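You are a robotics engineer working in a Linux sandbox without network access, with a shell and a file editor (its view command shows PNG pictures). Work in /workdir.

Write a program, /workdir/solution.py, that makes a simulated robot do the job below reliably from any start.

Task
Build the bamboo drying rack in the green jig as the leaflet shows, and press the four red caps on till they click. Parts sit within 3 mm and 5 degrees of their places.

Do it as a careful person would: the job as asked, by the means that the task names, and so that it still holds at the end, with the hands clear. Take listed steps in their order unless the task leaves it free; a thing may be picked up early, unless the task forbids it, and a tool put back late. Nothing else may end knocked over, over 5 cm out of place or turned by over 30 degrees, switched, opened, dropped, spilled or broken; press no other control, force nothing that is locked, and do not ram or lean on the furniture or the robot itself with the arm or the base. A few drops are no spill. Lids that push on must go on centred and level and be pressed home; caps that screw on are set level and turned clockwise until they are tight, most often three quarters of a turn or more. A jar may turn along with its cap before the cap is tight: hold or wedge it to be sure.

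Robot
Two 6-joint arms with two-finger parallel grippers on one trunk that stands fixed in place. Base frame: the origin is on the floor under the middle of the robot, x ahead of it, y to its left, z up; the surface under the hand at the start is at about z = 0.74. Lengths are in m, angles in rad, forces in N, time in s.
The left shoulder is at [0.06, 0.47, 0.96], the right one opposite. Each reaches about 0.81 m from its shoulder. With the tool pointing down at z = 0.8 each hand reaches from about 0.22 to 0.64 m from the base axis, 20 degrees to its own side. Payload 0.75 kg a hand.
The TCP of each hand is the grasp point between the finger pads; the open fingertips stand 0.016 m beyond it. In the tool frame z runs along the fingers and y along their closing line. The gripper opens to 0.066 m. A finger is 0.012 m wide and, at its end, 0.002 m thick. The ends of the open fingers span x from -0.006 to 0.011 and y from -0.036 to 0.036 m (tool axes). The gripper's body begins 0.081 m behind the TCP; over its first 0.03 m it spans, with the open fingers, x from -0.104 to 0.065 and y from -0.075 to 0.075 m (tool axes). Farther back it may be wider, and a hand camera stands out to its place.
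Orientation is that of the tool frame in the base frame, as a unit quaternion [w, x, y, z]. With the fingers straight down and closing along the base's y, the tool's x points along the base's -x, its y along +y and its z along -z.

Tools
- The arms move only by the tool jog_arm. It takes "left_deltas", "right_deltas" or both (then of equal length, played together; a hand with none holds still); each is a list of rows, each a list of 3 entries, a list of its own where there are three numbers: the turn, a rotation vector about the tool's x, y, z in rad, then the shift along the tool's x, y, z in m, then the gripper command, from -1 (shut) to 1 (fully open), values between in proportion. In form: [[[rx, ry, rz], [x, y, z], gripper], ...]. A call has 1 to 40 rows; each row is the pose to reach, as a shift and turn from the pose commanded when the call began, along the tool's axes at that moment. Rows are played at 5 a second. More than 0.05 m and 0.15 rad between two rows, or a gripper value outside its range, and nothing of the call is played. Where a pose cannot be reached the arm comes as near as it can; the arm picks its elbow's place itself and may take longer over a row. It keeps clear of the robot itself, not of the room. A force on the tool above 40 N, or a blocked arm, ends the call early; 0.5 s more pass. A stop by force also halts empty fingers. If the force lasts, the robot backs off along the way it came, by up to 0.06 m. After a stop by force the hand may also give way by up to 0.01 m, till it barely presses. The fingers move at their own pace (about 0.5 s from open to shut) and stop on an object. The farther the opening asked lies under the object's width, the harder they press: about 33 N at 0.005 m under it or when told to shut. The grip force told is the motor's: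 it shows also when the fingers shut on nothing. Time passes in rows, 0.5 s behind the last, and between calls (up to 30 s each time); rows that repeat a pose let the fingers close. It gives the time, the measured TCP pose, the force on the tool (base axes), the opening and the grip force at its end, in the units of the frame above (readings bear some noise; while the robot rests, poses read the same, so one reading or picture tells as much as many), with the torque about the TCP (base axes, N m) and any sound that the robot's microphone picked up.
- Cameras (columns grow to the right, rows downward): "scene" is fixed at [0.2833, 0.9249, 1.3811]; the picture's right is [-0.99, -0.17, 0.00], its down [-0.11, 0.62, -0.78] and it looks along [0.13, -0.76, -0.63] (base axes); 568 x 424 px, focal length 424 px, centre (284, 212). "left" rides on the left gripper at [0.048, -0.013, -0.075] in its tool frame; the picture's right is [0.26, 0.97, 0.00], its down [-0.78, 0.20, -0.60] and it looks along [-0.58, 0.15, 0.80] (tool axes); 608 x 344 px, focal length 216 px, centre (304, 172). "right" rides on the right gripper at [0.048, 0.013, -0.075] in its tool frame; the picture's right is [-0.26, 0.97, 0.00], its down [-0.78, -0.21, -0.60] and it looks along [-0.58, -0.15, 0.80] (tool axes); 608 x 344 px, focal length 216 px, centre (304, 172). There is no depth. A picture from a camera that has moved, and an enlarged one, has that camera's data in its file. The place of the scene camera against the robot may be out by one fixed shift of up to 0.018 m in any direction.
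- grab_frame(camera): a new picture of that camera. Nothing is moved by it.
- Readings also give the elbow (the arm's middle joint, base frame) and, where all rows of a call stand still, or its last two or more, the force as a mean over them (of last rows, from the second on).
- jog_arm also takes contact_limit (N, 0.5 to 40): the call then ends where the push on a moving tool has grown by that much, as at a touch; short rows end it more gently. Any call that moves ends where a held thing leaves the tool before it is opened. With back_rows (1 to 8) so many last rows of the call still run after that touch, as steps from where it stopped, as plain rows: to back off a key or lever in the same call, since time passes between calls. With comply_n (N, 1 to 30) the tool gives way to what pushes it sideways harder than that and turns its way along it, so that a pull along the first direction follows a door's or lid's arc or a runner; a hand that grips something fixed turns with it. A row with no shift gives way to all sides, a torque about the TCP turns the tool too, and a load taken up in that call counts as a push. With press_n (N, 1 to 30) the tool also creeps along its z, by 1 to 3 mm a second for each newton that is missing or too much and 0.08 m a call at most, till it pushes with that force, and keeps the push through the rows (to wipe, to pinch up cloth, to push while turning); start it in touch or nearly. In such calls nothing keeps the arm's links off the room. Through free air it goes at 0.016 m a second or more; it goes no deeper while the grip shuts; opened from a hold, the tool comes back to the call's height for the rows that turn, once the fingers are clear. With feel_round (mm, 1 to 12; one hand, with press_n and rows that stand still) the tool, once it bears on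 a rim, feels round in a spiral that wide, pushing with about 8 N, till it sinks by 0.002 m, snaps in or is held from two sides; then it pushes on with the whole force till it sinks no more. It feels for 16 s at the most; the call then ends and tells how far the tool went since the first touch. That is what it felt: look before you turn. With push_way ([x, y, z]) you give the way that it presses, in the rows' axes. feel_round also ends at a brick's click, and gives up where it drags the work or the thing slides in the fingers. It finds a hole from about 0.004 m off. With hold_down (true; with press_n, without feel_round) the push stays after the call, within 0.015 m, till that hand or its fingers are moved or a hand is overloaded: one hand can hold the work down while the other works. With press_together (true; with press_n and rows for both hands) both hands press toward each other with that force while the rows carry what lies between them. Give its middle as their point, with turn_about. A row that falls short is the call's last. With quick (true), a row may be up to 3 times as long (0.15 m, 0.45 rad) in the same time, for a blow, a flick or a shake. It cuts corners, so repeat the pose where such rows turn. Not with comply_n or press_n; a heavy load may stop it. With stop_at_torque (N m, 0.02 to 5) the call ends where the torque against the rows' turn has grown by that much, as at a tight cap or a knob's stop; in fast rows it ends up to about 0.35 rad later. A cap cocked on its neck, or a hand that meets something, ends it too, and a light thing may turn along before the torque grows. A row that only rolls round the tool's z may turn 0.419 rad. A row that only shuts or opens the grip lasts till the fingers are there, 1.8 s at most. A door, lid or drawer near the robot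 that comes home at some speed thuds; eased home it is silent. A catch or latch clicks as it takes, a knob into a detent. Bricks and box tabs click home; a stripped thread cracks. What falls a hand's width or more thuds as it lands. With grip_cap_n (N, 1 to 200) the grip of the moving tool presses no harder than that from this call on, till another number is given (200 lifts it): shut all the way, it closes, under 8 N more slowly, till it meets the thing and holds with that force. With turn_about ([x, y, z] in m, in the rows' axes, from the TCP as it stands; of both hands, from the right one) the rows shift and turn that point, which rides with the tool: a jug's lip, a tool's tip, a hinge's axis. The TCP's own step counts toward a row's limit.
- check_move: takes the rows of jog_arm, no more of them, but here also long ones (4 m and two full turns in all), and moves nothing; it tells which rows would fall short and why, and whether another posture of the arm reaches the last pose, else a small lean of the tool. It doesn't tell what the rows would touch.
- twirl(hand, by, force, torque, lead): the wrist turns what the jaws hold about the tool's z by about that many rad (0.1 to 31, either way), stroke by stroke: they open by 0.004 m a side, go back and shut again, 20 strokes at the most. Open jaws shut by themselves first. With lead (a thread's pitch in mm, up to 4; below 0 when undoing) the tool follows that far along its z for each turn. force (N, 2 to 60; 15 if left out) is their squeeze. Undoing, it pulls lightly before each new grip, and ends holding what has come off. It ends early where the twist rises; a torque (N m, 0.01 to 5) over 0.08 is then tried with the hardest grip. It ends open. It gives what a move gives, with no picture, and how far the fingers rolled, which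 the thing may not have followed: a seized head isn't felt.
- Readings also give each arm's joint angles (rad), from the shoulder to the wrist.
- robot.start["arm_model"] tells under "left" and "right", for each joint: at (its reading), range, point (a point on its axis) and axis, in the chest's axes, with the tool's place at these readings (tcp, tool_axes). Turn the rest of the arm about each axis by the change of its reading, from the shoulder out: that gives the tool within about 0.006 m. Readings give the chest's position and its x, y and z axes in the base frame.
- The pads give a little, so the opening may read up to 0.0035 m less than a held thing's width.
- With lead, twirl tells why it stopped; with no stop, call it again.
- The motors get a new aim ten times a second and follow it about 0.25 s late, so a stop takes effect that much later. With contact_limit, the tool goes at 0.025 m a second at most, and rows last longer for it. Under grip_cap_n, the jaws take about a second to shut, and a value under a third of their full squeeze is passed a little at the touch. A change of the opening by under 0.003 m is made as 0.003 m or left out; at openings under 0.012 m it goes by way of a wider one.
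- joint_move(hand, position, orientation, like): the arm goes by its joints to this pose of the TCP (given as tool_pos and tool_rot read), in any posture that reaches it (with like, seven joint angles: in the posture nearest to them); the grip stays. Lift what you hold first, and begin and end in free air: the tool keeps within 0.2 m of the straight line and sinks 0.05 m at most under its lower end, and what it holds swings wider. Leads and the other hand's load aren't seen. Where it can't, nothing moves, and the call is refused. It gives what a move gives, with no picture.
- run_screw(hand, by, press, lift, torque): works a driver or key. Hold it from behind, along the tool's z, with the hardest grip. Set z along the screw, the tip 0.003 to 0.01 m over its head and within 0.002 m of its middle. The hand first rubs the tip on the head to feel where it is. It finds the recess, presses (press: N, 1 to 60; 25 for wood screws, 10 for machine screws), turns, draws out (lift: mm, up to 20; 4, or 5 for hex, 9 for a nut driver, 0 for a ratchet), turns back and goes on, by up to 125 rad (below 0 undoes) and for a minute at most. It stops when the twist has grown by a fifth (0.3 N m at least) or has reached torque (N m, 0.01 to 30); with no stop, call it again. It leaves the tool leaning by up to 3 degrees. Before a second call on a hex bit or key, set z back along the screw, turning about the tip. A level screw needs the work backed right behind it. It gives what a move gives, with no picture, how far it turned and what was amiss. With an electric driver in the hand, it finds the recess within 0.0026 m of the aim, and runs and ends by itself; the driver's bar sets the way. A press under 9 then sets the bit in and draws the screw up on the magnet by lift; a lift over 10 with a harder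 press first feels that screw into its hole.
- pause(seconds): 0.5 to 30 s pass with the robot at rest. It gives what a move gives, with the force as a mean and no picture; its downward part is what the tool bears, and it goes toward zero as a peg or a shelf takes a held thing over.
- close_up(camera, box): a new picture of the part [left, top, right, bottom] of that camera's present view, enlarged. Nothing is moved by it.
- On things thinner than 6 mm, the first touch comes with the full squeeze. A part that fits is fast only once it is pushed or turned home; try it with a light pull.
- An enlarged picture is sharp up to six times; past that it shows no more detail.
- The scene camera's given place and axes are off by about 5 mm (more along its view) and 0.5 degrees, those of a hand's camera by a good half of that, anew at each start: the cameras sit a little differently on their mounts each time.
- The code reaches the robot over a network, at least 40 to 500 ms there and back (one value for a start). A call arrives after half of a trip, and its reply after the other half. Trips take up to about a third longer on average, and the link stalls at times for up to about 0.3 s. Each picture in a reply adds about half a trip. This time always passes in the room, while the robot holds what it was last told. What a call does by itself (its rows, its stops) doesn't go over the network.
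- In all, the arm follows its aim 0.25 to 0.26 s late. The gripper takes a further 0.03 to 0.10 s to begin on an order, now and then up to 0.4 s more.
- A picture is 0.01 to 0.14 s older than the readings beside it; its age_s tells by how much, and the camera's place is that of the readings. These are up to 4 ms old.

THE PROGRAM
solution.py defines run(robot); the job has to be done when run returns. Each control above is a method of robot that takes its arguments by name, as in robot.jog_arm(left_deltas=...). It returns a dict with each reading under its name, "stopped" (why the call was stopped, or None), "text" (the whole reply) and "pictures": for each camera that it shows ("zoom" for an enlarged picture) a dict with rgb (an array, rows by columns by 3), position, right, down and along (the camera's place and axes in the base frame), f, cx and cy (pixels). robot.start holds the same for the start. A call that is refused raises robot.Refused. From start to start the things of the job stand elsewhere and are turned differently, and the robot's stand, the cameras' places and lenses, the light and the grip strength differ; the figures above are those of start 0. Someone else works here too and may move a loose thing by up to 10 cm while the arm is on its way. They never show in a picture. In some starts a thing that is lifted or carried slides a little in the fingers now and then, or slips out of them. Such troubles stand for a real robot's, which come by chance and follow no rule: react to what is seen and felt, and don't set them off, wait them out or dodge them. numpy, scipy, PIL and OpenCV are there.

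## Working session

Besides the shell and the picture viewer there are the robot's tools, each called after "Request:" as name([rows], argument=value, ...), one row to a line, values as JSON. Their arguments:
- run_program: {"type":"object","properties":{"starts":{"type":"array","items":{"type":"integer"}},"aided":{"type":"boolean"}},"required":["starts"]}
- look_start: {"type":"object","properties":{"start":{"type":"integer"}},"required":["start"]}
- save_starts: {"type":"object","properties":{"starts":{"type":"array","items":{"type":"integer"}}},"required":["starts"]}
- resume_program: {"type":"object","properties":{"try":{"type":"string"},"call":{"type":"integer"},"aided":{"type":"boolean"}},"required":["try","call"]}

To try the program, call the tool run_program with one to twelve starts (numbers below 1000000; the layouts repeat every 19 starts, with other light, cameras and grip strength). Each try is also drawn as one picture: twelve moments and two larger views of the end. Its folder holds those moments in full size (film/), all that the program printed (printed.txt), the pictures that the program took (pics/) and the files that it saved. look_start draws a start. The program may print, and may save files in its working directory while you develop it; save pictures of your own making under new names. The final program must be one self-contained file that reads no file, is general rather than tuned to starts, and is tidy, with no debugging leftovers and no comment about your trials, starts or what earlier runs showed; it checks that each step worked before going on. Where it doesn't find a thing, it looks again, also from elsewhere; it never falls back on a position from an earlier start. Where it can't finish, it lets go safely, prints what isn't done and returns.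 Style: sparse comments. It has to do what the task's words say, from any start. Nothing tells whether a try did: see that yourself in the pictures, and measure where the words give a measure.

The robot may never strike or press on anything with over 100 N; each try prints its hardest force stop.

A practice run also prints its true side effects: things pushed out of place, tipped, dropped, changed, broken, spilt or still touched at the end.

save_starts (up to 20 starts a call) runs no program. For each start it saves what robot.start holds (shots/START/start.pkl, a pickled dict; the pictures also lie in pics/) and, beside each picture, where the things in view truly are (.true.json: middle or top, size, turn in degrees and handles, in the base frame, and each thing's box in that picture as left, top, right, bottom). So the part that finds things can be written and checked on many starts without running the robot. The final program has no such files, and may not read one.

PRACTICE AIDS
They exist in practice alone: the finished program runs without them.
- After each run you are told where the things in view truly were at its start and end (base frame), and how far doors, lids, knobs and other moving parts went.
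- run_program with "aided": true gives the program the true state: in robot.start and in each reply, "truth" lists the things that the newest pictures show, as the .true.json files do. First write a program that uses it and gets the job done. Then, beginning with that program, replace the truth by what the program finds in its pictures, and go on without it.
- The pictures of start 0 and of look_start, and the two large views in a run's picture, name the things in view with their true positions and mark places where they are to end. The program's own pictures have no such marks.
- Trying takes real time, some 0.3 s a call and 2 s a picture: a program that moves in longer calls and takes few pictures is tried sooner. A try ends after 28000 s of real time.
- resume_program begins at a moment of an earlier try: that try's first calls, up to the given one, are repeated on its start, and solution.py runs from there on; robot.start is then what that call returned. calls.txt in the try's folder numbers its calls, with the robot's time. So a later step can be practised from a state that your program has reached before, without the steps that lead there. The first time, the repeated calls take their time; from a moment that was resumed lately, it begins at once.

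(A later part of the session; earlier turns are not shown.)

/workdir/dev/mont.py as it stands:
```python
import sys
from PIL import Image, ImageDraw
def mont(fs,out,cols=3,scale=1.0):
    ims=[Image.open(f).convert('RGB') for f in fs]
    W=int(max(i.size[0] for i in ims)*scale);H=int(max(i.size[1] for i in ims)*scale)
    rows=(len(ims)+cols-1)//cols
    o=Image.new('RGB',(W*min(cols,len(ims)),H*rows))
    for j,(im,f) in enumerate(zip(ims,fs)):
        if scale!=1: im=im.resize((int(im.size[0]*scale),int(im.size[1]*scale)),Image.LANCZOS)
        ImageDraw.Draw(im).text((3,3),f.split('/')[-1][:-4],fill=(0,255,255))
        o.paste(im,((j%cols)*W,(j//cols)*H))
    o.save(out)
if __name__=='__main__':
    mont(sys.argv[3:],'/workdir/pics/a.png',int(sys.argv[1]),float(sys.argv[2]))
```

Request:
run_program(starts=[7000,7001,7002,7003,7004,7005,7006,7007,7008,7009,7010,7011])

```text
start 7000: the program ran to its end; ended at 1789 s after 1278 calls; force stops 0; side effects: none; picture: runs/075_start7000/film.png
truly, at the start (base frame, m): dowelled foot middle [0.629, 0.348, 0.767], turned 4.0 degrees; notched rail middle [0.469, 0.52, 0.748], turned 6.0 degrees; green cover strip middle [0.433, 0.648, 0.756], turned 1.0 degrees; dowelled foot middle [0.578, 0.003, 0.767], turned 28.0 degrees; notched rail middle [0.46, 0.574, 0.748], turned 0.0 degrees; green cover strip middle [0.469, 0.726, 0.75], turned 0.0 degrees; bamboo slat middle [0.405, 0.108, 0.756], turned 0.0 degrees; bamboo slat middle [0.405, 0.054, 0.756], turned 0.0 degrees; bamboo slat middle [0.405, 0.0, 0.756], turned 0.0 degrees; bamboo slat middle [0.391, -0.055, 0.756], turned 7.0 degrees; bamboo slat middle [0.405, -0.108, 0.756], turned 0.0 degrees; dowel cap middle [0.404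, 0.146, 0.749], turned 91.0 degrees; dowel cap middle [0.634, 0.17, 0.749], turned -1.0 degrees; dowel cap middle [0.323, -0.163, 0.749], turned 75.0 degrees; dowel cap middle [0.548, -0.171, 0.749], turned 88.0 degrees; red cracker pack middle [0.36, -0.225, 0.75], turned -2.0 degrees
truly, at the end (base frame, m): dowelled foot middle [0.41, 0.194, 0.779], turned 90.0 degrees; notched rail middle [0.485, 0.315, 0.778], turned -90.0 degrees; green cover strip middle [0.485, 0.315, 0.79], turned -90.0 degrees; dowelled foot middle [0.409, 0.437, 0.779], turned 90.0 degrees; notched rail middle [0.335, 0.316, 0.778], turned -90.0 degrees; green cover strip middle [0.335, 0.316, 0.79], turned -90.0 degrees; bamboo slat middle [0.41, 0.399, 0.782], turned 0.0 degrees; bamboo slat middle [0.409, 0.357, 0.782], turned 0.0 degrees; bamboo slat middle [0.411, 0.315, 0.782], turned 0.0 degrees; bamboo slat middle [0.411, 0.273, 0.782], turned 0.0 degrees; bamboo slat middle [0.41, 0.232, 0.782], turned 0.0 degrees; dowel cap middle [0.484, 0.437, 0.803], turned -172.0 degrees; dowel cap middle [0.334, 0.437, 0.803], turned 71.0 degrees; dowel cap middle [0.485, 0.194, 0.803], turned 70.0 degrees; dowel cap middle [0.335, 0.194, 0.803], turned 176.0 degrees; red cracker pack middle [0.36, -0.225, 0.75], turned -2.0 degrees
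truly, parts that move: noodle cracker box right front ear turns from 90 (shut) to 0 (open) degrees: -0 at the start, -0 to -0 on the way, -0 at the end
Trouble: a rail has been moved.
Trouble: a rail did not go in.
The rack is built.

start 7001: the program ran to its end; ended at 2053 s after 1208 calls; force stops 0; side effects: none; picture: runs/075_start7001/film.png
truly, at the start (base frame, m): dowelled foot middle [0.618, 0.14, 0.767], turned 21.0 degrees; notched rail middle [0.494, 0.33, 0.748], turned -1.0 degrees; green cover strip middle [0.435, 0.437, 0.756], turned 0.0 degrees; dowelled foot middle [0.618, -0.098, 0.767], turned 18.0 degrees; notched rail middle [0.453, 0.39, 0.748], turned 3.0 degrees; green cover strip middle [0.436, 0.485, 0.756], turned 4.0 degrees; bamboo slat middle [0.385, -0.09, 0.756], turned -1.0 degrees; bamboo slat middle [0.408, -0.146, 0.756], turned 1.0 degrees; bamboo slat middle [0.408, -0.201, 0.756], turned 1.0 degrees; bamboo slat middle [0.403, -0.254, 0.756], turned 4.0 degrees; bamboo slat middle [0.463, -0.307, 0.756], turned 4.0 degrees; dowel cap middle [0.666, -0.322, 0.749], turned -45.0 degrees; dowel cap middle [0.543, 0.113, 0.749], turned 81.0 degrees; dowel cap middle [0.544, -0.225, 0.749], turned 40.0 degrees; dowel cap middle [0.626, -0.261, 0.749], turned 19.0 degrees; red cracker pack middle [0.36, -0.425, 0.75], turned -2.0 degrees
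truly, at the end (base frame, m): dowelled foot middle [0.409, -0.007, 0.779], turned 90.0 degrees; notched rail middle [0.485, 0.115, 0.778], turned -90.0 degrees; green cover strip middle [0.335, 0.115, 0.79], turned -90.0 degrees; dowelled foot middle [0.409, 0.238, 0.779], turned 90.0 degrees; notched rail middle [0.335, 0.115, 0.778], turned -90.0 degrees; green cover strip middle [0.485, 0.115, 0.79], turned -90.0 degrees; bamboo slat middle [0.409, 0.199, 0.782], turned 0.0 degrees; bamboo slat middle [0.41, 0.157, 0.782], turned 0.0 degrees; bamboo slat middle [0.41, 0.115, 0.782], turned 0.0 degrees; bamboo slat middle [0.409, 0.074, 0.782], turned -180.0 degrees; bamboo slat middle [0.409, 0.032, 0.782], turned 180.0 degrees; dowel cap middle [0.334, -0.007, 0.803], turned 14.0 degrees; dowel cap middle [0.484, 0.238, 0.803], turned 78.0 degrees; dowel cap middle [0.334, 0.238, 0.803], turned 91.0 degrees; dowel cap middle [0.484, -0.007, 0.803], turned 58.0 degrees; red cracker pack middle [0.36, -0.425, 0.75], turned -2.0 degrees
truly, parts that move: noodle cracker box inner wall turns from 90 (shut) to 0 (open) degrees: -0 at the start, -0 to -0 on the way, -0 at the end
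Trouble: a rail has been moved.
Trouble: a cap has been moved.
The rack is built.

start 7002: the program ran to its end; ended at 1979 s after 1295 calls; force stops 0; side effects: none; picture: runs/075_start7002/film.png
truly, at the start (base frame, m): dowelled foot middle [0.449, 0.424, 0.767], turned 99.0 degrees; notched rail middle [0.412, 0.361, 0.748], turned 1.0 degrees; green cover strip middle [0.466, 0.493, 0.756], turned 4.0 degrees; dowelled foot middle [0.564, -0.044, 0.767], turned -8.0 degrees; notched rail middle [0.638, 0.348, 0.748], turned 89.0 degrees; green cover strip middle [0.412, 0.581, 0.751], turned 8.0 degrees; bamboo slat middle [0.422, -0.057, 0.756], turned 0.0 degrees; bamboo slat middle [0.405, -0.096, 0.756], turned 0.0 degrees; bamboo slat middle [0.388, -0.153, 0.756], turned 2.0 degrees; bamboo slat middle [0.41, -0.205, 0.756], turned -5.0 degrees; bamboo slat middle [0.417, -0.298, 0.751], turned -7.0 degrees; dowel cap middle [0.382, -0.015, 0.749], turned 179.0 degrees; dowel cap middle [0.57, -0.191, 0.749], turned -26.0 degrees; dowel cap middle [0.619, -0.12, 0.749], turned -156.0 degrees; dowel cap middle [0.627, -0.227, 0.749], turned -23.0 degrees; red cracker pack middle [0.36, -0.375, 0.75], turned -2.0 degrees
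truly, at the end (base frame, m): dowelled foot middle [0.409, 0.042, 0.779], turned 90.0 degrees; notched rail middle [0.485, 0.164, 0.778], turned -90.0 degrees; green cover strip middle [0.484, 0.164, 0.79], turned -90.0 degrees; dowelled foot middle [0.41, 0.287, 0.779], turned 90.0 degrees; notched rail middle [0.335, 0.164, 0.778], turned 90.0 degrees; green cover strip middle [0.334, 0.164, 0.79], turned -90.0 degrees; bamboo slat middle [0.41, 0.249, 0.782], turned 0.0 degrees; bamboo slat middle [0.41, 0.207, 0.782], turned 0.0 degrees; bamboo slat middle [0.41, 0.164, 0.782], turned 0.0 degrees; bamboo slat middle [0.409, 0.122, 0.782], turned 0.0 degrees; bamboo slat middle [0.409, 0.08, 0.782], turned 0.0 degrees; dowel cap middle [0.485, 0.287, 0.803], turned -154.0 degrees; dowel cap middle [0.334, 0.042, 0.803], turned -7.0 degrees; dowel cap middle [0.335, 0.287, 0.803], turned -163.0 degrees; dowel cap middle [0.484, 0.042, 0.803], turned -14.0 degrees; red cracker pack middle [0.36, -0.375, 0.75], turned -2.0 degrees
Trouble: a cap has been moved.
The rack is built.

start 7003: the program ran to its end; ended at 1440 s after 1053 calls; force stops 0; side effects: none; picture: runs/075_start7003/film.png
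truly, at the start (base frame, m): dowelled foot middle [0.633, 0.24, 0.767], turned -175.0 degrees; notched rail middle [0.41, 0.32, 0.748], turned -3.0 degrees; green cover strip middle [0.435, 0.437, 0.756], turned 0.0 degrees; dowelled foot middle [0.563, 0.126, 0.767], turned 180.0 degrees; notched rail middle [0.41, 0.38, 0.748], turned -5.0 degrees; green cover strip middle [0.436, 0.491, 0.756], turned 4.0 degrees; bamboo slat middle [0.405, -0.092, 0.756], turned 0.0 degrees; bamboo slat middle [0.386, -0.149, 0.756], turned 5.0 degrees; bamboo slat middle [0.405, -0.2, 0.756], turned 0.0 degrees; bamboo slat middle [0.402, -0.266, 0.756], turned 0.0 degrees; bamboo slat middle [0.38, -0.312, 0.756], turned 2.0 degrees; dowel cap middle [0.628, -0.124, 0.749], turned -136.0 degrees; dowel cap middle [0.47, -0.05, 0.749], turned -128.0 degrees; dowel cap middle [0.583, -0.199, 0.749], turned -103.0 degrees; dowel cap middle [0.597, -0.263, 0.749], turned 68.0 degrees; red cracker pack middle [0.36, -0.425, 0.75], turned -2.0 degrees
truly, at the end (base frame, m): dowelled foot middle [0.411, 0.237, 0.779], turned 90.0 degrees; notched rail middle [0.335, 0.115, 0.778], turned -90.0 degrees; green cover strip middle [0.335, 0.114, 0.79], turned -90.0 degrees; dowelled foot middle [0.409, -0.008, 0.779], turned -90.0 degrees; notched rail middle [0.485, 0.114, 0.778], turned -90.0 degrees; green cover strip middle [0.485, 0.114, 0.79], turned -90.0 degrees; bamboo slat middle [0.41, 0.198, 0.782], turned 0.0 degrees; bamboo slat middle [0.41, 0.156, 0.782], turned 0.0 degrees; bamboo slat middle [0.409, 0.114, 0.782], turned 0.0 degrees; bamboo slat middle [0.408, 0.073, 0.782], turned 180.0 degrees; bamboo slat middle [0.409, 0.03, 0.782], turned 0.0 degrees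; dowel cap middle [0.336, 0.237, 0.803], turned -39.0 degrees; dowel cap middle [0.486, 0.237, 0.803], turned -132.0 degrees; dowel cap middle [0.484, -0.008, 0.803], turned -100.0 degrees; dowel cap middle [0.334, -0.008, 0.803], turned 90.0 degrees; red cracker pack middle [0.36, -0.425, 0.75], turned -2.0 degrees
Trouble: a rail has been moved.
The rack is built.

start 7004: the program ran to its end; ended at 1481 s after 1064 calls; force stops 0; side effects: none; picture: runs/075_start7004/film.png
truly, at the start (base frame, m): dowelled foot middle [0.567, 0.186, 0.767], turned -3.0 degrees; notched rail middle [0.417, 0.329, 0.748], turned 0.0 degrees; green cover strip middle [0.467, 0.434, 0.756], turned 4.0 degrees; dowelled foot middle [0.637, 0.26, 0.767], turned -174.0 degrees; notched rail middle [0.415, 0.371, 0.748], turned 0.0 degrees; green cover strip middle [0.435, 0.493, 0.756], turned 0.0 degrees; bamboo slat middle [0.418, -0.073, 0.756], turned 1.0 degrees; bamboo slat middle [0.463, -0.132, 0.756], turned -3.0 degrees; bamboo slat middle [0.398, -0.191, 0.756], turned -8.0 degrees; bamboo slat middle [0.408, -0.251, 0.756], turned -2.0 degrees; bamboo slat middle [0.424, -0.297, 0.756], turned -2.0 degrees; dowel cap middle [0.599, -0.032, 0.749], turned 80.0 degrees; dowel cap middle [0.593, -0.14, 0.749], turned -95.0 degrees; dowel cap middle [0.556, -0.301, 0.749], turned 124.0 degrees; dowel cap middle [0.564, -0.344, 0.749], turned 44.0 degrees; red cracker pack middle [0.36, -0.425, 0.75], turned -2.0 degrees
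truly, at the end (base frame, m): dowelled foot middle [0.409, -0.008, 0.779], turned 90.0 degrees; notched rail middle [0.334, 0.115, 0.778], turned -90.0 degrees; green cover strip middle [0.334, 0.115, 0.79], turned -90.0 degrees; dowelled foot middle [0.409, 0.237, 0.779], turned -90.0 degrees; notched rail middle [0.484, 0.115, 0.778], turned -90.0 degrees; green cover strip middle [0.484, 0.114, 0.79], turned -90.0 degrees; bamboo slat middle [0.41, 0.199, 0.782], turned 0.0 degrees; bamboo slat middle [0.41, 0.157, 0.782], turned 0.0 degrees; bamboo slat middle [0.409, 0.114, 0.782], turned 0.0 degrees; bamboo slat middle [0.409, 0.073, 0.782], turned 180.0 degrees; bamboo slat middle [0.409, 0.031, 0.782], turned 0.0 degrees; dowel cap middle [0.484, 0.237, 0.803], turned 61.0 degrees; dowel cap middle [0.334, 0.237, 0.803], turned -56.0 degrees; dowel cap middle [0.334, -0.008, 0.803], turned 124.0 degrees; dowel cap middle [0.484, -0.008, 0.803], turned 106.0 degrees; red cracker pack middle [0.36, -0.425, 0.75], turned -2.0 degrees
Trouble: a rail has been moved.
The rack is built.

start 7005: the program ran to its end; ended at 1964 s after 1235 calls; force stops 2, the hardest at 40 N; side effects: none; picture: runs/075_start7005/film.png
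truly, at the start (base frame, m): dowelled foot middle [0.612, 0.151, 0.767], turned -29.0 degrees; notched rail middle [0.413, 0.362, 0.748], turned 4.0 degrees; green cover strip middle [0.436, 0.493, 0.756], turned -1.0 degrees; dowelled foot middle [0.462, -0.304, 0.767], turned 87.0 degrees; notched rail middle [0.405, 0.424, 0.748], turned -2.0 degrees; green cover strip middle [0.507, 0.557, 0.756], turned -8.0 degrees; bamboo slat middle [0.391, -0.036, 0.756], turned -5.0 degrees; bamboo slat middle [0.405, -0.096, 0.756], turned 0.0 degrees; bamboo slat middle [0.42, -0.159, 0.756], turned -2.0 degrees; bamboo slat middle [0.48, -0.204, 0.755], turned 1.0 degrees; bamboo slat middle [0.405, -0.258, 0.756], turned 0.0 degrees; dowel cap middle [0.563, -0.009, 0.749], turned 87.0 degrees; dowel cap middle [0.543, -0.07, 0.749], turned 52.0 degrees; dowel cap middle [0.639, -0.272, 0.749], turned 92.0 degrees; dowel cap middle [0.553, -0.156, 0.749], turned 175.0 degrees; red cracker pack middle [0.36, -0.375, 0.75], turned -2.0 degrees
truly, at the end (base frame, m): dowelled foot middle [0.411, 0.287, 0.779], turned 90.0 degrees; notched rail middle [0.336, 0.165, 0.778], turned -90.0 degrees; green cover strip middle [0.486, 0.165, 0.79], turned -90.0 degrees; dowelled foot middle [0.411, 0.043, 0.779], turned -90.0 degrees; notched rail middle [0.486, 0.165, 0.778], turned -90.0 degrees; green cover strip middle [0.335, 0.166, 0.79], turned -90.0 degrees; bamboo slat middle [0.41, 0.249, 0.782], turned 0.0 degrees; bamboo slat middle [0.411, 0.207, 0.782], turned 0.0 degrees; bamboo slat middle [0.41, 0.165, 0.782], turned 0.0 degrees; bamboo slat middle [0.41, 0.123, 0.782], turned 0.0 degrees; bamboo slat middle [0.41, 0.081, 0.782], turned 180.0 degrees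; dowel cap middle [0.486, 0.287, 0.803], turned 73.0 degrees; dowel cap middle [0.336, 0.288, 0.803], turned 123.0 degrees; dowel cap middle [0.486, 0.043, 0.803], turned 96.0 degrees; red cracker pack middle [0.36, -0.375, 0.75], turned -2.0 degrees; yellow cracker pack middle [0.36, -0.465, 0.75], turned 2.0 degrees
Trouble: the right arm stopped.
Trouble: the right arm stopped.
The rack is built.

start 7006: the program ran to its end; ended at 1783 s after 1281 calls; force stops 0; side effects: none; picture: runs/075_start7006/film.png
truly, at the start (base frame, m): dowelled foot middle [0.601, 0.177, 0.767], turned 8.0 degrees; notched rail middle [0.426, 0.308, 0.748], turned -1.0 degrees; green cover strip middle [0.435, 0.44, 0.756], turned 5.0 degrees; dowelled foot middle [0.596, -0.067, 0.767], turned -1.0 degrees; notched rail middle [0.509, 0.367, 0.748], turned -175.0 degrees; green cover strip middle [0.435, 0.493, 0.756], turned 0.0 degrees; bamboo slat middle [0.405, -0.092, 0.756], turned 0.0 degrees; bamboo slat middle [0.432, -0.154, 0.756], turned -1.0 degrees; bamboo slat middle [0.515, -0.204, 0.753], turned -2.0 degrees; bamboo slat middle [0.383, -0.251, 0.756], turned 2.0 degrees; bamboo slat middle [0.368, -0.34, 0.75], turned 0.0 degrees; dowel cap middle [0.745, -0.265, 0.749], turned 154.0 degrees; dowel cap middle [0.675, -0.294, 0.749], turned -38.0 degrees; dowel cap middle [0.546, 0.016, 0.749], turned -129.0 degrees; dowel cap middle [0.584, -0.247, 0.749], turned -62.0 degrees; red cracker pack middle [0.36, -0.425, 0.75], turned -2.0 degrees
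truly, at the end (base frame, m): dowelled foot middle [0.409, -0.008, 0.779], turned 90.0 degrees; notched rail middle [0.335, 0.115, 0.778], turned -90.0 degrees; green cover strip middle [0.334, 0.115, 0.79], turned -90.0 degrees; dowelled foot middle [0.409, 0.237, 0.779], turned 90.0 degrees; notched rail middle [0.485, 0.115, 0.778], turned 90.0 degrees; green cover strip middle [0.484, 0.115, 0.79], turned -90.0 degrees; bamboo slat middle [0.41, 0.198, 0.782], turned 0.0 degrees; bamboo slat middle [0.41, 0.156, 0.782], turned 0.0 degrees; bamboo slat middle [0.411, 0.114, 0.782], turned 0.0 degrees; bamboo slat middle [0.411, 0.073, 0.782], turned -180.0 degrees; bamboo slat middle [0.409, 0.03, 0.782], turned 0.0 degrees; dowel cap middle [0.334, -0.008, 0.803], turned 137.0 degrees; dowel cap middle [0.484, -0.008, 0.803], turned 5.0 degrees; dowel cap middle [0.484, 0.237, 0.803], turned -87.0 degrees; dowel cap middle [0.334, 0.237, 0.803], turned -22.0 degrees; red cracker pack middle [0.36, -0.425, 0.75], turned -2.0 degrees
Trouble: a foot has been moved.
The rack is built.

start 7007: the program ran to its end; ended at 2112 s after 1329 calls; force stops 0; side effects: none; picture: runs/075_start7007/film.png
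truly, at the start (base frame, m): dowelled foot middle [0.603, 0.366, 0.767], turned 162.0 degrees; notched rail middle [0.441, 0.52, 0.748], turned 6.0 degrees; green cover strip middle [0.436, 0.641, 0.756], turned -3.0 degrees; dowelled foot middle [0.607, 0.035, 0.767], turned -5.0 degrees; notched rail middle [0.458, 0.588, 0.748], turned 1.0 degrees; green cover strip middle [0.44, 0.727, 0.75], turned 0.0 degrees; bamboo slat middle [0.398, 0.113, 0.756], turned -5.0 degrees; bamboo slat middle [0.415, 0.051, 0.756], turned 0.0 degrees; bamboo slat middle [0.413, 0.003, 0.756], turned 2.0 degrees; bamboo slat middle [0.408, -0.065, 0.756], turned 2.0 degrees; bamboo slat middle [0.379, -0.125, 0.756], turned -6.0 degrees; dowel cap middle [0.557, 0.132, 0.749], turned 35.0 degrees; dowel cap middle [0.513, -0.167, 0.749], turned 14.0 degrees; dowel cap middle [0.707, 0.145, 0.749], turned 84.0 degrees; dowel cap middle [0.546, 0.054, 0.749], turned -53.0 degrees; red cracker pack middle [0.36, -0.225, 0.75], turned -2.0 degrees
truly, at the end (base frame, m): dowelled foot middle [0.411, 0.192, 0.779], turned 90.0 degrees; notched rail middle [0.485, 0.314, 0.778], turned -90.0 degrees; green cover strip middle [0.485, 0.314, 0.79], turned -90.0 degrees; dowelled foot middle [0.409, 0.437, 0.779], turned -90.0 degrees; notched rail middle [0.335, 0.315, 0.778], turned -90.0 degrees; green cover strip middle [0.334, 0.315, 0.79], turned -90.0 degrees; bamboo slat middle [0.409, 0.398, 0.782], turned 0.0 degrees; bamboo slat middle [0.409, 0.356, 0.782], turned 0.0 degrees; bamboo slat middle [0.41, 0.314, 0.782], turned 0.0 degrees; bamboo slat middle [0.41, 0.272, 0.782], turned 0.0 degrees; bamboo slat middle [0.41, 0.23, 0.782], turned 0.0 degrees; dowel cap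 middle [0.484, 0.437, 0.803], turned 68.0 degrees; dowel cap middle [0.336, 0.192, 0.803], turned 7.0 degrees; dowel cap middle [0.486, 0.192, 0.803], turned 121.0 degrees; dowel cap middle [0.334, 0.437, 0.803], turned 27.0 degrees; red cracker pack middle [0.36, -0.225, 0.75], turned -2.0 degrees
truly, parts that move: noodle cracker box right front ear turns from 90 (shut) to 0 (open) degrees: -0 at the start, -0 to -0 on the way, -0 at the end
Trouble: a cover did not go in.
Trouble: a cover did not go in.
The rack is built.

start 7008: the program ran to its end; ended at 2146 s after 1265 calls; force stops 0; side effects: none; picture: runs/075_start7008/film.png
truly, at the start (base frame, m): dowelled foot middle [0.566, 0.323, 0.767], turned -168.0 degrees; notched rail middle [0.364, 0.387, 0.748], turned 0.0 degrees; green cover strip middle [0.388, 0.486, 0.756], turned 0.0 degrees; dowelled foot middle [0.542, -0.035, 0.767], turned 2.0 degrees; notched rail middle [0.34, 0.439, 0.748], turned 3.0 degrees; green cover strip middle [0.475, 0.547, 0.756], turned 2.0 degrees; bamboo slat middle [0.374, -0.036, 0.756], turned -6.0 degrees; bamboo slat middle [0.357, -0.087, 0.756], turned 0.0 degrees; bamboo slat middle [0.371, -0.145, 0.756], turned 1.0 degrees; bamboo slat middle [0.346, -0.19, 0.756], turned -2.0 degrees; bamboo slat middle [0.352, -0.275, 0.756], turned -11.0 degrees; dowel cap middle [0.62, -0.026, 0.749], turned 119.0 degrees; dowel cap middle [0.616, -0.156, 0.749], turned -24.0 degrees; dowel cap middle [0.503, -0.185, 0.749], turned 160.0 degrees; dowel cap middle [0.554, -0.211, 0.749], turned -102.0 degrees; red cracker pack middle [0.31, -0.375, 0.75], turned -2.0 degrees
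truly, at the end (base frame, m): dowelled foot middle [0.359, 0.042, 0.779], turned -90.0 degrees; notched rail middle [0.285, 0.164, 0.778], turned -90.0 degrees; green cover strip middle [0.435, 0.164, 0.79], turned -90.0 degrees; dowelled foot middle [0.36, 0.286, 0.779], turned 90.0 degrees; notched rail middle [0.434, 0.164, 0.778], turned -90.0 degrees; green cover strip middle [0.285, 0.164, 0.79], turned -90.0 degrees; bamboo slat middle [0.36, 0.248, 0.782], turned 0.0 degrees; bamboo slat middle [0.359, 0.206, 0.782], turned 0.0 degrees; bamboo slat middle [0.359, 0.165, 0.782], turned 0.0 degrees; bamboo slat middle [0.359, 0.08, 0.782], turned 0.0 degrees; bamboo slat middle [0.36, 0.122, 0.782], turned 0.0 degrees; dowel cap middle [0.435, 0.286, 0.803], turned -117.0 degrees; dowel cap middle [0.285, 0.286, 0.803], turned -83.0 degrees; dowel cap middle [0.434, 0.042, 0.803], turned -20.0 degrees; red cracker pack middle [0.31, -0.375, 0.75], turned -2.0 degrees; green cracker pack middle [0.465, -0.42, 0.75], turned -87.0 degrees
Trouble: the right arm stopped.
Trouble: the left arm stopped.
Trouble: the right arm stopped.
Trouble: the right arm stopped.
The rack is built.

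start 7009: the program ran to its end; ended at 1573 s after 1064 calls; force stops 0; side effects: none; picture: runs/075_start7009/film.png
truly, at the start (base frame, m): dowelled foot middle [0.618, 0.421, 0.767], turned -4.0 degrees; notched rail middle [0.439, 0.5, 0.748], turned -2.0 degrees; green cover strip middle [0.436, 0.643, 0.756], turned 1.0 degrees; dowelled foot middle [0.626, 0.146, 0.767], turned 1.0 degrees; notched rail middle [0.461, 0.576, 0.748], turned -6.0 degrees; green cover strip middle [0.468, 0.703, 0.756], turned 0.0 degrees; bamboo slat middle [0.405, 0.116, 0.756], turned 8.0 degrees; bamboo slat middle [0.414, 0.053, 0.756], turned -6.0 degrees; bamboo slat middle [0.463, -0.003, 0.756], turned 2.0 degrees; bamboo slat middle [0.397, -0.062, 0.756], turned -4.0 degrees; bamboo slat middle [0.384, -0.12, 0.756], turned -1.0 degrees; dowel cap middle [0.535, -0.161, 0.749], turned 58.0 degrees; dowel cap middle [0.596, -0.185, 0.749], turned 82.0 degrees; dowel cap middle [0.596, -0.032, 0.749], turned -26.0 degrees; dowel cap middle [0.554, 0.166, 0.749], turned 157.0 degrees; red cracker pack middle [0.36, -0.225, 0.75], turned -2.0 degrees
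truly, at the end (base frame, m): dowelled foot middle [0.409, 0.193, 0.779], turned 90.0 degrees; notched rail middle [0.484, 0.314, 0.778], turned -90.0 degrees; green cover strip middle [0.485, 0.315, 0.79], turned -90.0 degrees; dowelled foot middle [0.409, 0.437, 0.779], turned -90.0 degrees; notched rail middle [0.335, 0.315, 0.778], turned -90.0 degrees; green cover strip middle [0.334, 0.315, 0.79], turned -90.0 degrees; bamboo slat middle [0.41, 0.398, 0.782], turned 0.0 degrees; bamboo slat middle [0.409, 0.356, 0.782], turned 0.0 degrees; bamboo slat middle [0.41, 0.314, 0.782], turned 0.0 degrees; bamboo slat middle [0.409, 0.273, 0.782], turned -1.0 degrees; bamboo slat middle [0.409, 0.23, 0.782], turned 0.0 degrees; dowel cap middle [0.484, 0.193, 0.803], turned 62.0 degrees; dowel cap middle [0.334, 0.193, 0.803], turned 174.0 degrees; dowel cap middle [0.334, 0.437, 0.803], turned 102.0 degrees; dowel cap middle [0.484, 0.437, 0.803], turned -170.0 degrees; red cracker pack middle [0.36, -0.225, 0.75], turned -2.0 degrees
truly, parts that move: noodle cracker box right front ear turns from 90 (shut) to 0 (open) degrees: -0 at the start, -0 to -0 on the way, -0 at the end; noodle cracker box front wall turns from 90 (shut) to 0 (open) degrees: -0 at the start, -0 to -0 on the way, -0 at the end
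The rack is built.

start 7010: the program ran to its end; ended at 1952 s after 1256 calls; force stops 0; side effects: none; picture: runs/075_start7010/film.png
truly, at the start (base frame, m): dowelled foot middle [0.679, 0.225, 0.767], turned -9.0 degrees; notched rail middle [0.456, 0.362, 0.748], turned -5.0 degrees; green cover strip middle [0.483, 0.47, 0.756], turned -4.0 degrees; dowelled foot middle [0.609, -0.056, 0.767], turned -4.0 degrees; notched rail middle [0.48, 0.417, 0.748], turned -1.0 degrees; green cover strip middle [0.511, 0.584, 0.744], turned -6.0 degrees; bamboo slat middle [0.439, -0.039, 0.756], turned -6.0 degrees; bamboo slat middle [0.441, -0.092, 0.756], turned 2.0 degrees; bamboo slat middle [0.449, -0.15, 0.756], turned 2.0 degrees; bamboo slat middle [0.479, -0.203, 0.756], turned 0.0 degrees; bamboo slat middle [0.469, -0.267, 0.756], turned 1.0 degrees; dowel cap middle [0.653, 0.089, 0.749], turned 77.0 degrees; dowel cap middle [0.63, -0.321, 0.749], turned -67.0 degrees; dowel cap middle [0.639, -0.372, 0.749], turned -104.0 degrees; dowel cap middle [0.716, -0.19, 0.749], turned -35.0 degrees; red cracker pack middle [0.41, -0.375, 0.75], turned -2.0 degrees
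truly, at the end (base frame, m): dowelled foot middle [0.459, 0.287, 0.779], turned 90.0 degrees; notched rail middle [0.385, 0.165, 0.778], turned -90.0 degrees; green cover strip middle [0.535, 0.165, 0.79], turned -90.0 degrees; dowelled foot middle [0.459, 0.042, 0.779], turned 90.0 degrees; notched rail middle [0.535, 0.165, 0.778], turned -90.0 degrees; green cover strip middle [0.385, 0.165, 0.79], turned -90.0 degrees; bamboo slat middle [0.46, 0.249, 0.782], turned 0.0 degrees; bamboo slat middle [0.46, 0.207, 0.782], turned 0.0 degrees; bamboo slat middle [0.459, 0.165, 0.782], turned 0.0 degrees; bamboo slat middle [0.459, 0.123, 0.782], turned 0.0 degrees; bamboo slat middle [0.46, 0.081, 0.782], turned 0.0 degrees; dowel cap middle [0.534, 0.288, 0.803], turned 78.0 degrees; dowel cap middle [0.534, 0.042, 0.803], turned -6.0 degrees; dowel cap middle [0.384, 0.042, 0.803], turned -40.0 degrees; dowel cap middle [0.384, 0.287, 0.803], turned 88.0 degrees; red cracker pack middle [0.41, -0.375, 0.75], turned -2.0 degrees
Trouble: a cap has been moved.
The rack is built.

start 7011: the program ran to its end; ended at 1617 s after 1030 calls; force stops 0; side effects: none; picture: runs/075_start7011/film.png
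truly, at the start (base frame, m): dowelled foot middle [0.515, 0.218, 0.767], turned 1.0 degrees; notched rail middle [0.383, 0.369, 0.748], turned -5.0 degrees; green cover strip middle [0.389, 0.441, 0.744], turned 4.0 degrees; dowelled foot middle [0.513, -0.012, 0.767], turned 2.0 degrees; notched rail middle [0.581, 0.332, 0.748], turned -97.0 degrees; green cover strip middle [0.388, 0.553, 0.756], turned -5.0 degrees; bamboo slat middle [0.373, -0.027, 0.756], turned 3.0 degrees; bamboo slat middle [0.378, -0.089, 0.756], turned -2.0 degrees; bamboo slat middle [0.359, -0.16, 0.756], turned 3.0 degrees; bamboo slat middle [0.367, -0.209, 0.756], turned 1.0 degrees; bamboo slat middle [0.355, -0.275, 0.756], turned -5.0 degrees; dowel cap middle [0.587, 0.136, 0.749], turned 10.0 degrees; dowel cap middle [0.504, -0.227, 0.749], turned -56.0 degrees; dowel cap middle [0.589, -0.096, 0.749], turned -69.0 degrees; dowel cap middle [0.606, -0.239, 0.749], turned -107.0 degrees; red cracker pack middle [0.31, -0.375, 0.75], turned -2.0 degrees
truly, at the end (base frame, m): dowelled foot middle [0.36, 0.043, 0.779], turned 90.0 degrees; notched rail middle [0.435, 0.165, 0.778], turned -90.0 degrees; green cover strip middle [0.435, 0.165, 0.79], turned -90.0 degrees; dowelled foot middle [0.359, 0.287, 0.779], turned -90.0 degrees; notched rail middle [0.285, 0.165, 0.778], turned -90.0 degrees; green cover strip middle [0.285, 0.165, 0.79], turned -90.0 degrees; bamboo slat middle [0.361, 0.249, 0.782], turned 0.0 degrees; bamboo slat middle [0.359, 0.207, 0.782], turned 0.0 degrees; bamboo slat middle [0.36, 0.165, 0.782], turned 0.0 degrees; bamboo slat middle [0.359, 0.123, 0.782], turned 0.0 degrees; bamboo slat middle [0.359, 0.081, 0.782], turned 0.0 degrees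; dowel cap middle [0.434, 0.287, 0.803], turned 5.0 degrees; dowel cap middle [0.285, 0.043, 0.803], turned -73.0 degrees; dowel cap middle [0.284, 0.288, 0.803], turned -21.0 degrees; dowel cap middle [0.435, 0.043, 0.803], turned -71.0 degrees; red cracker pack middle [0.31, -0.375, 0.75], turned -2.0 degrees
The rack is built.
```

```bash
cd /workdir && cmp solution.py dev/final_075.py && echo same && ls runs/075_start7005 && ls runs/075_start7005/film && python dev/mont.py 4 0.55 $(ls runs/075_start7005/pics | grep png | sort -n | tail -12 | sed 's#^#runs/075_start7005/pics/#')
```

```text
same
calls.txt
film
film.png
pics
printed.txt
solution.py
00_0s.png
01_58s.png
02_109s.png
03_188s.png
04_301s.png
05_473s.png
06_729s.png
07_897s.png
08_1103s.png
09_1364s.png
10_1678s.png
11_1964s.png
```

View /workdir/pics/a.png

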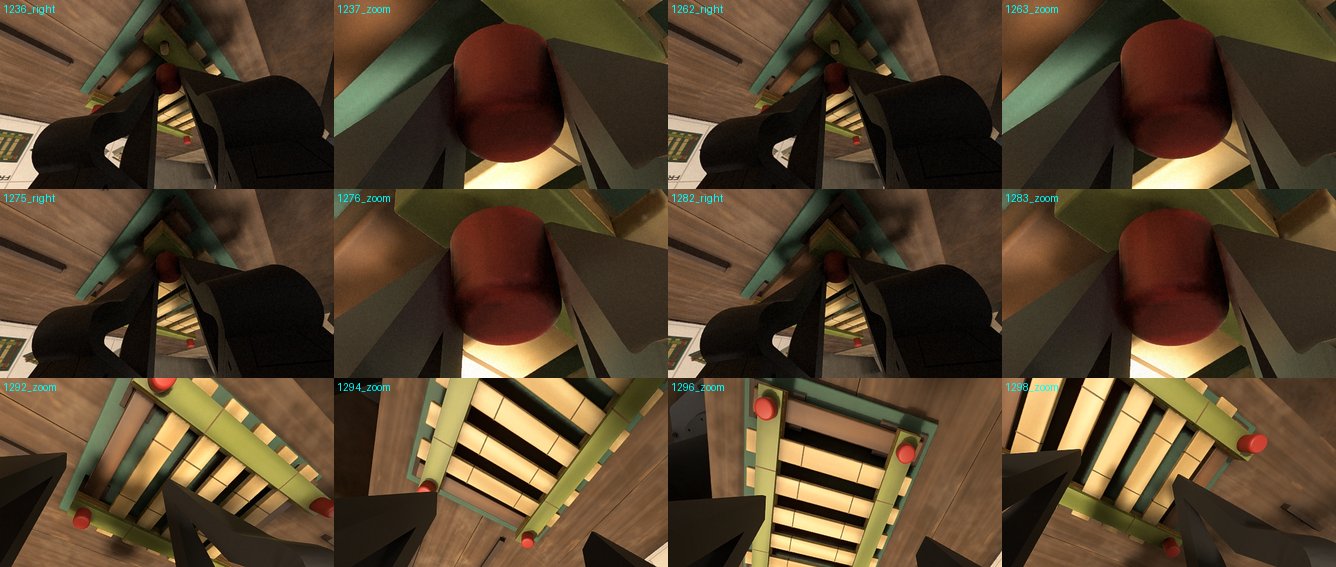

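View /workdir/runs/075_start7005/film.png

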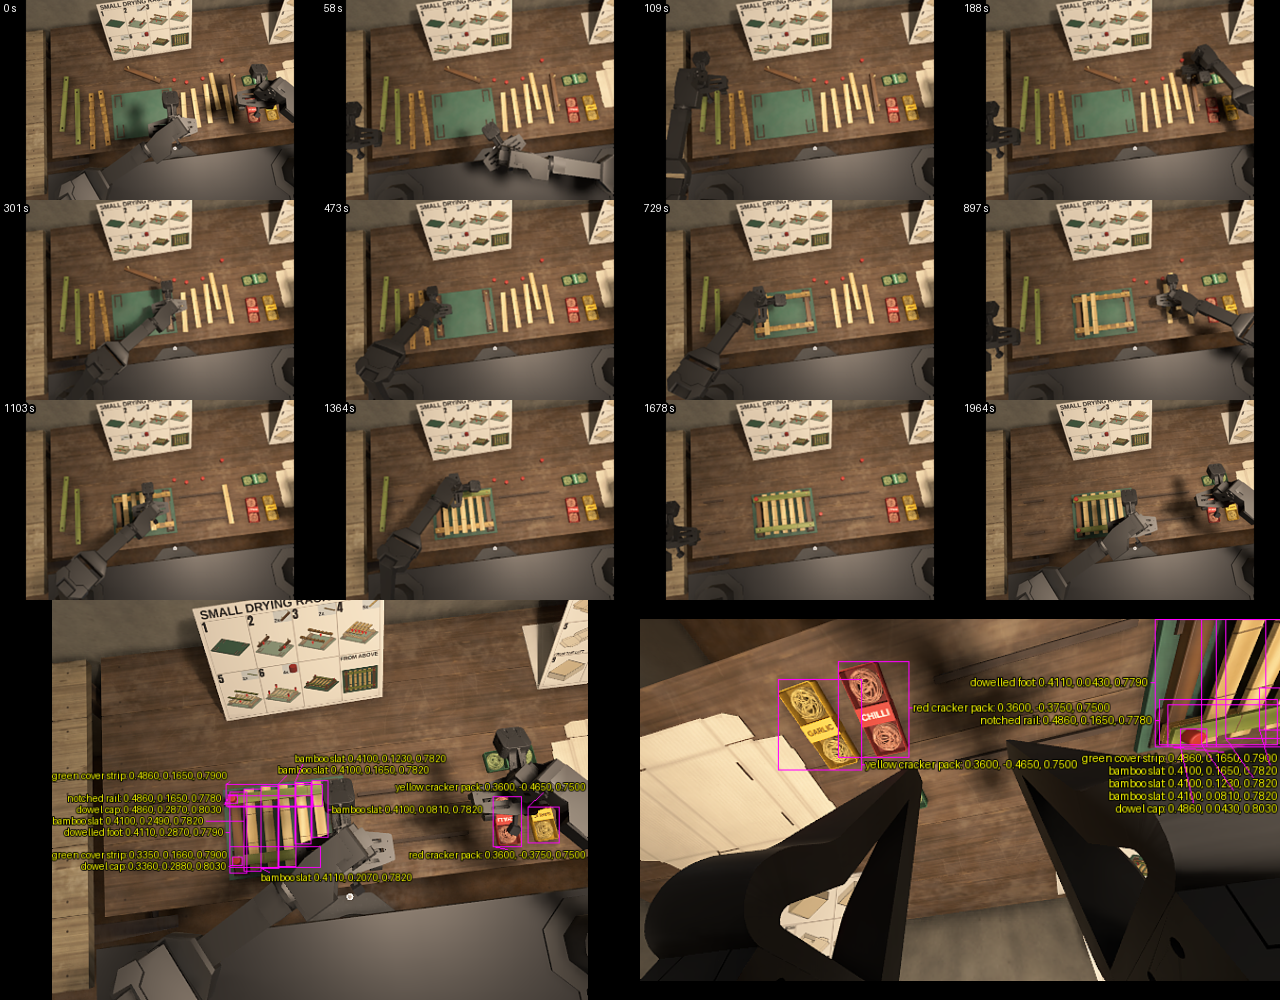

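View /workdir/runs/075_start7008/film.png

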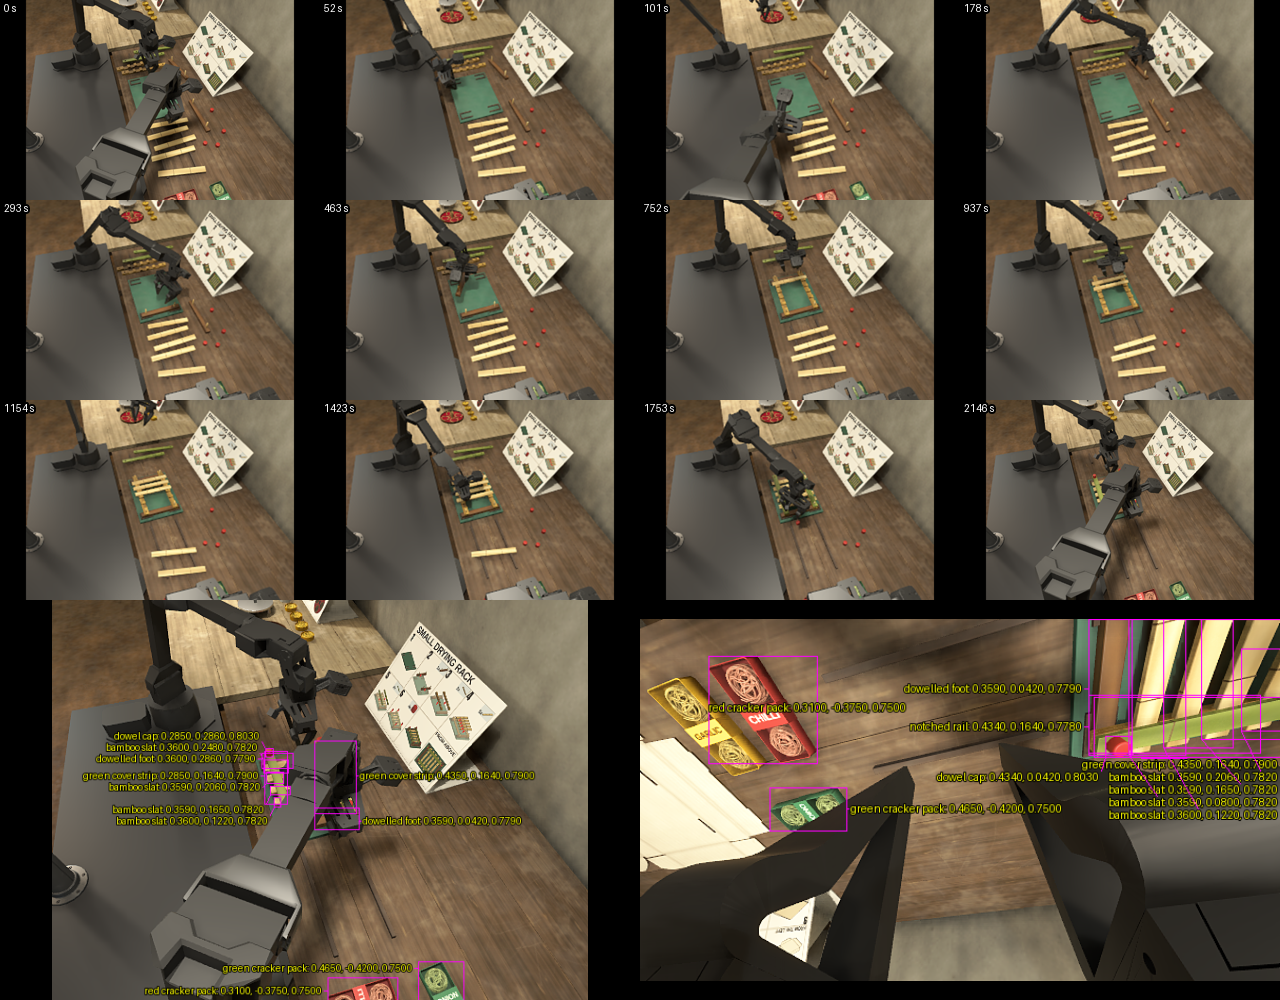

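```bash
cd /workdir && cat runs/075_start7005/printed.txt; echo ----; cat runs/075_start7008/printed.txt; grep -c snap runs/075_start70*/calls.txt; head -5 runs/075_start7005/calls.txt; grep -n -i "stop" runs/075_start7005/calls.txt | head -20
```

```text
Trouble: the right arm stopped.
Trouble: the right arm stopped.
The rack is built.
----
Trouble: the right arm stopped.
Trouble: the left arm stopped.
Trouble: the right arm stopped.
Trouble: the right arm stopped.
The rack is built.
runs/075_start7000/calls.txt:0
runs/075_start7001/calls.txt:0
runs/075_start7002/calls.txt:0
runs/075_start7003/calls.txt:0
runs/075_start7004/calls.txt:0
runs/075_start7005/calls.txt:0
runs/075_start7006/calls.txt:0
runs/075_start7007/calls.txt:0
runs/075_start7008/calls.txt:0
runs/075_start7009/calls.txt:0
runs/075_start7010/calls.txt:0
runs/075_start7011/calls.txt:0
1 2.8 s jog_arm
2 4.4 s jog_arm
3 4.7 s grab_frame
4 10.4 s jog_arm
5 10.7 s close_up
```

```bash
cd /workdir && python dev/mont.py 4 0.62 $(ls runs/075_start7005/pics | grep png | sort -n | tail -4 | sed 's#^#runs/075_start7005/pics/#') $(ls runs/075_start7008/pics | grep png | sort -n | tail -4 | sed 's#^#runs/075_start7008/pics/#'); python dev/seq.py 075_start7005 1 1300 | head -c 300; echo; cat dev/seq.py; wc -l runs/075_start7005/calls.txt; awk '{print $4}' runs/075_start7005/calls.txt | sort | uniq -c; awk 'NF>4' runs/075_start7005/calls.txt | head
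```

```text
2.8 1.6 #3 003_left [253, 132, 1141]
5.7 #5 006_zoom [267, 94, 1064]
6.3 #7 009_zoom [254, 187, 952]
2.8 #9 011_zoom [333, 251, 942]
2.0 #11 014_zoom [454, 273, 1022]
2.4 #13 016_zoom [415, 143, 1006]
3.2 #15 019_zoom [399, 140, 969]
4.2 #17 021_zoom [563, 465, 1090]
3.6 #19 024_zoom [430, 348, 896]
import json,glob,sys
run,a,b=sys.argv[1],int(sys.argv[2]),int(sys.argv[3])
fs=sorted(glob.glob('runs/%s/pics/*.json'%run),key=lambda f:int(f.split('/')[-1].split('_')[0]))
fs=[f for f in fs if not f.split('/')[-1].startswith('000')]
last=0;i=0
for l in open('runs/%s/calls.txt'%run):
    w=l.split()
    if not w[0].isdigit(): continue
    n,t=int(w[0]),float(w[1])
    if w[3]!='jog_arm':
        f=fs[i]; i+=1
        if a<=n<=b: print('#%d'%n,f.split('/')[-1][:-5],[round(x*1e3) for x in json.load(open(f))['position']])
    elif a<=n<=b: print('%.1f'%(t-last),end=' ')
    last=t
1235 runs/075_start7005/calls.txt
    145 close_up
    104 grab_frame
    986 jog_armException ignored on flushing sys.stdout:
BrokenPipeError: [Errno 32] Broken pipe
```

View /workdir/pics/a.png

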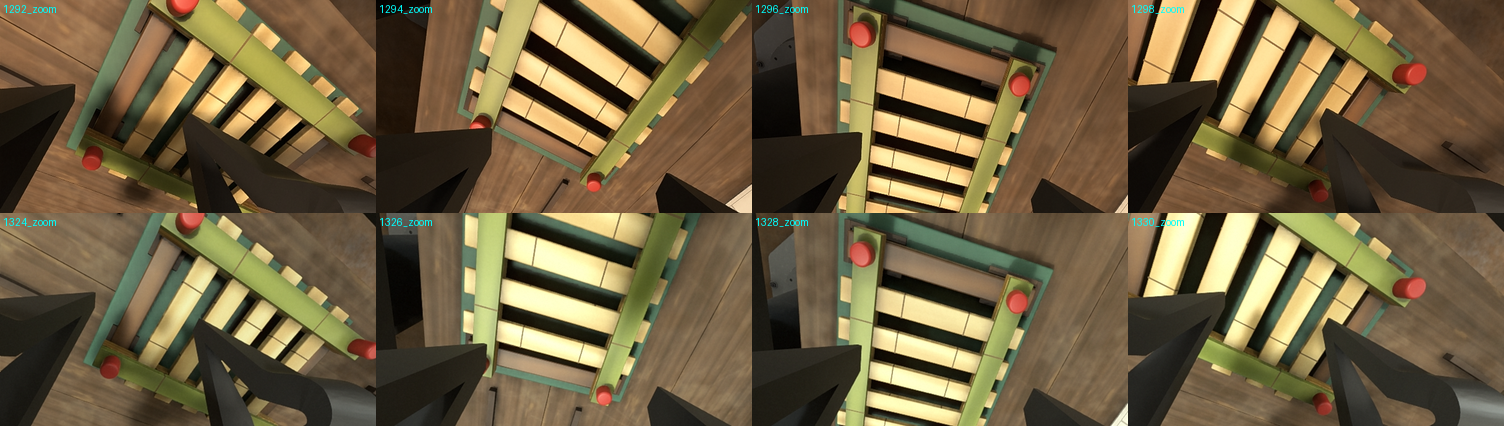

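```bash
cd /workdir && grep -n -i "snap\|click" solution.py; sed -n '/^def run/,$p' solution.py
```

```text
1842:def clicked(arm):
1843:    return max(arm.heard.rfind("snap"), arm.heard.rfind("click")) > arm.heard.rfind("pop")
2122:        """Pushes straight down, harder and harder, till the cap clicks.
2127:            if clicked(arm) or arm.tool[2, 3] < goal[2, 3] - 3 * MM:
2158:            if entered or clicked(arm):
2191:        if part.kind == "cap" and clicked(arm):
2204:        if not clicked(arm):
2206:        return clicked(arm) or norm((part.T - target)[:3, 3]) < 4 * MM
def run(robot):
    builder = Builder(robot)
    try:
        builder.build()
    except (Trouble, Missing, ValueError) as trouble:
        print(f"Stopped: {trouble}.")
        builder.free_hands()
    for retreat in (builder.park, builder.go_home):
        for arm in builder.arms.values():
            with suppress(Trouble):
                retreat(arm)
    left = [kind for kind, _ in builder.open_seats()]
    print(f"Not in place: {', '.join(left)}." if left else "The rack is built.")
```

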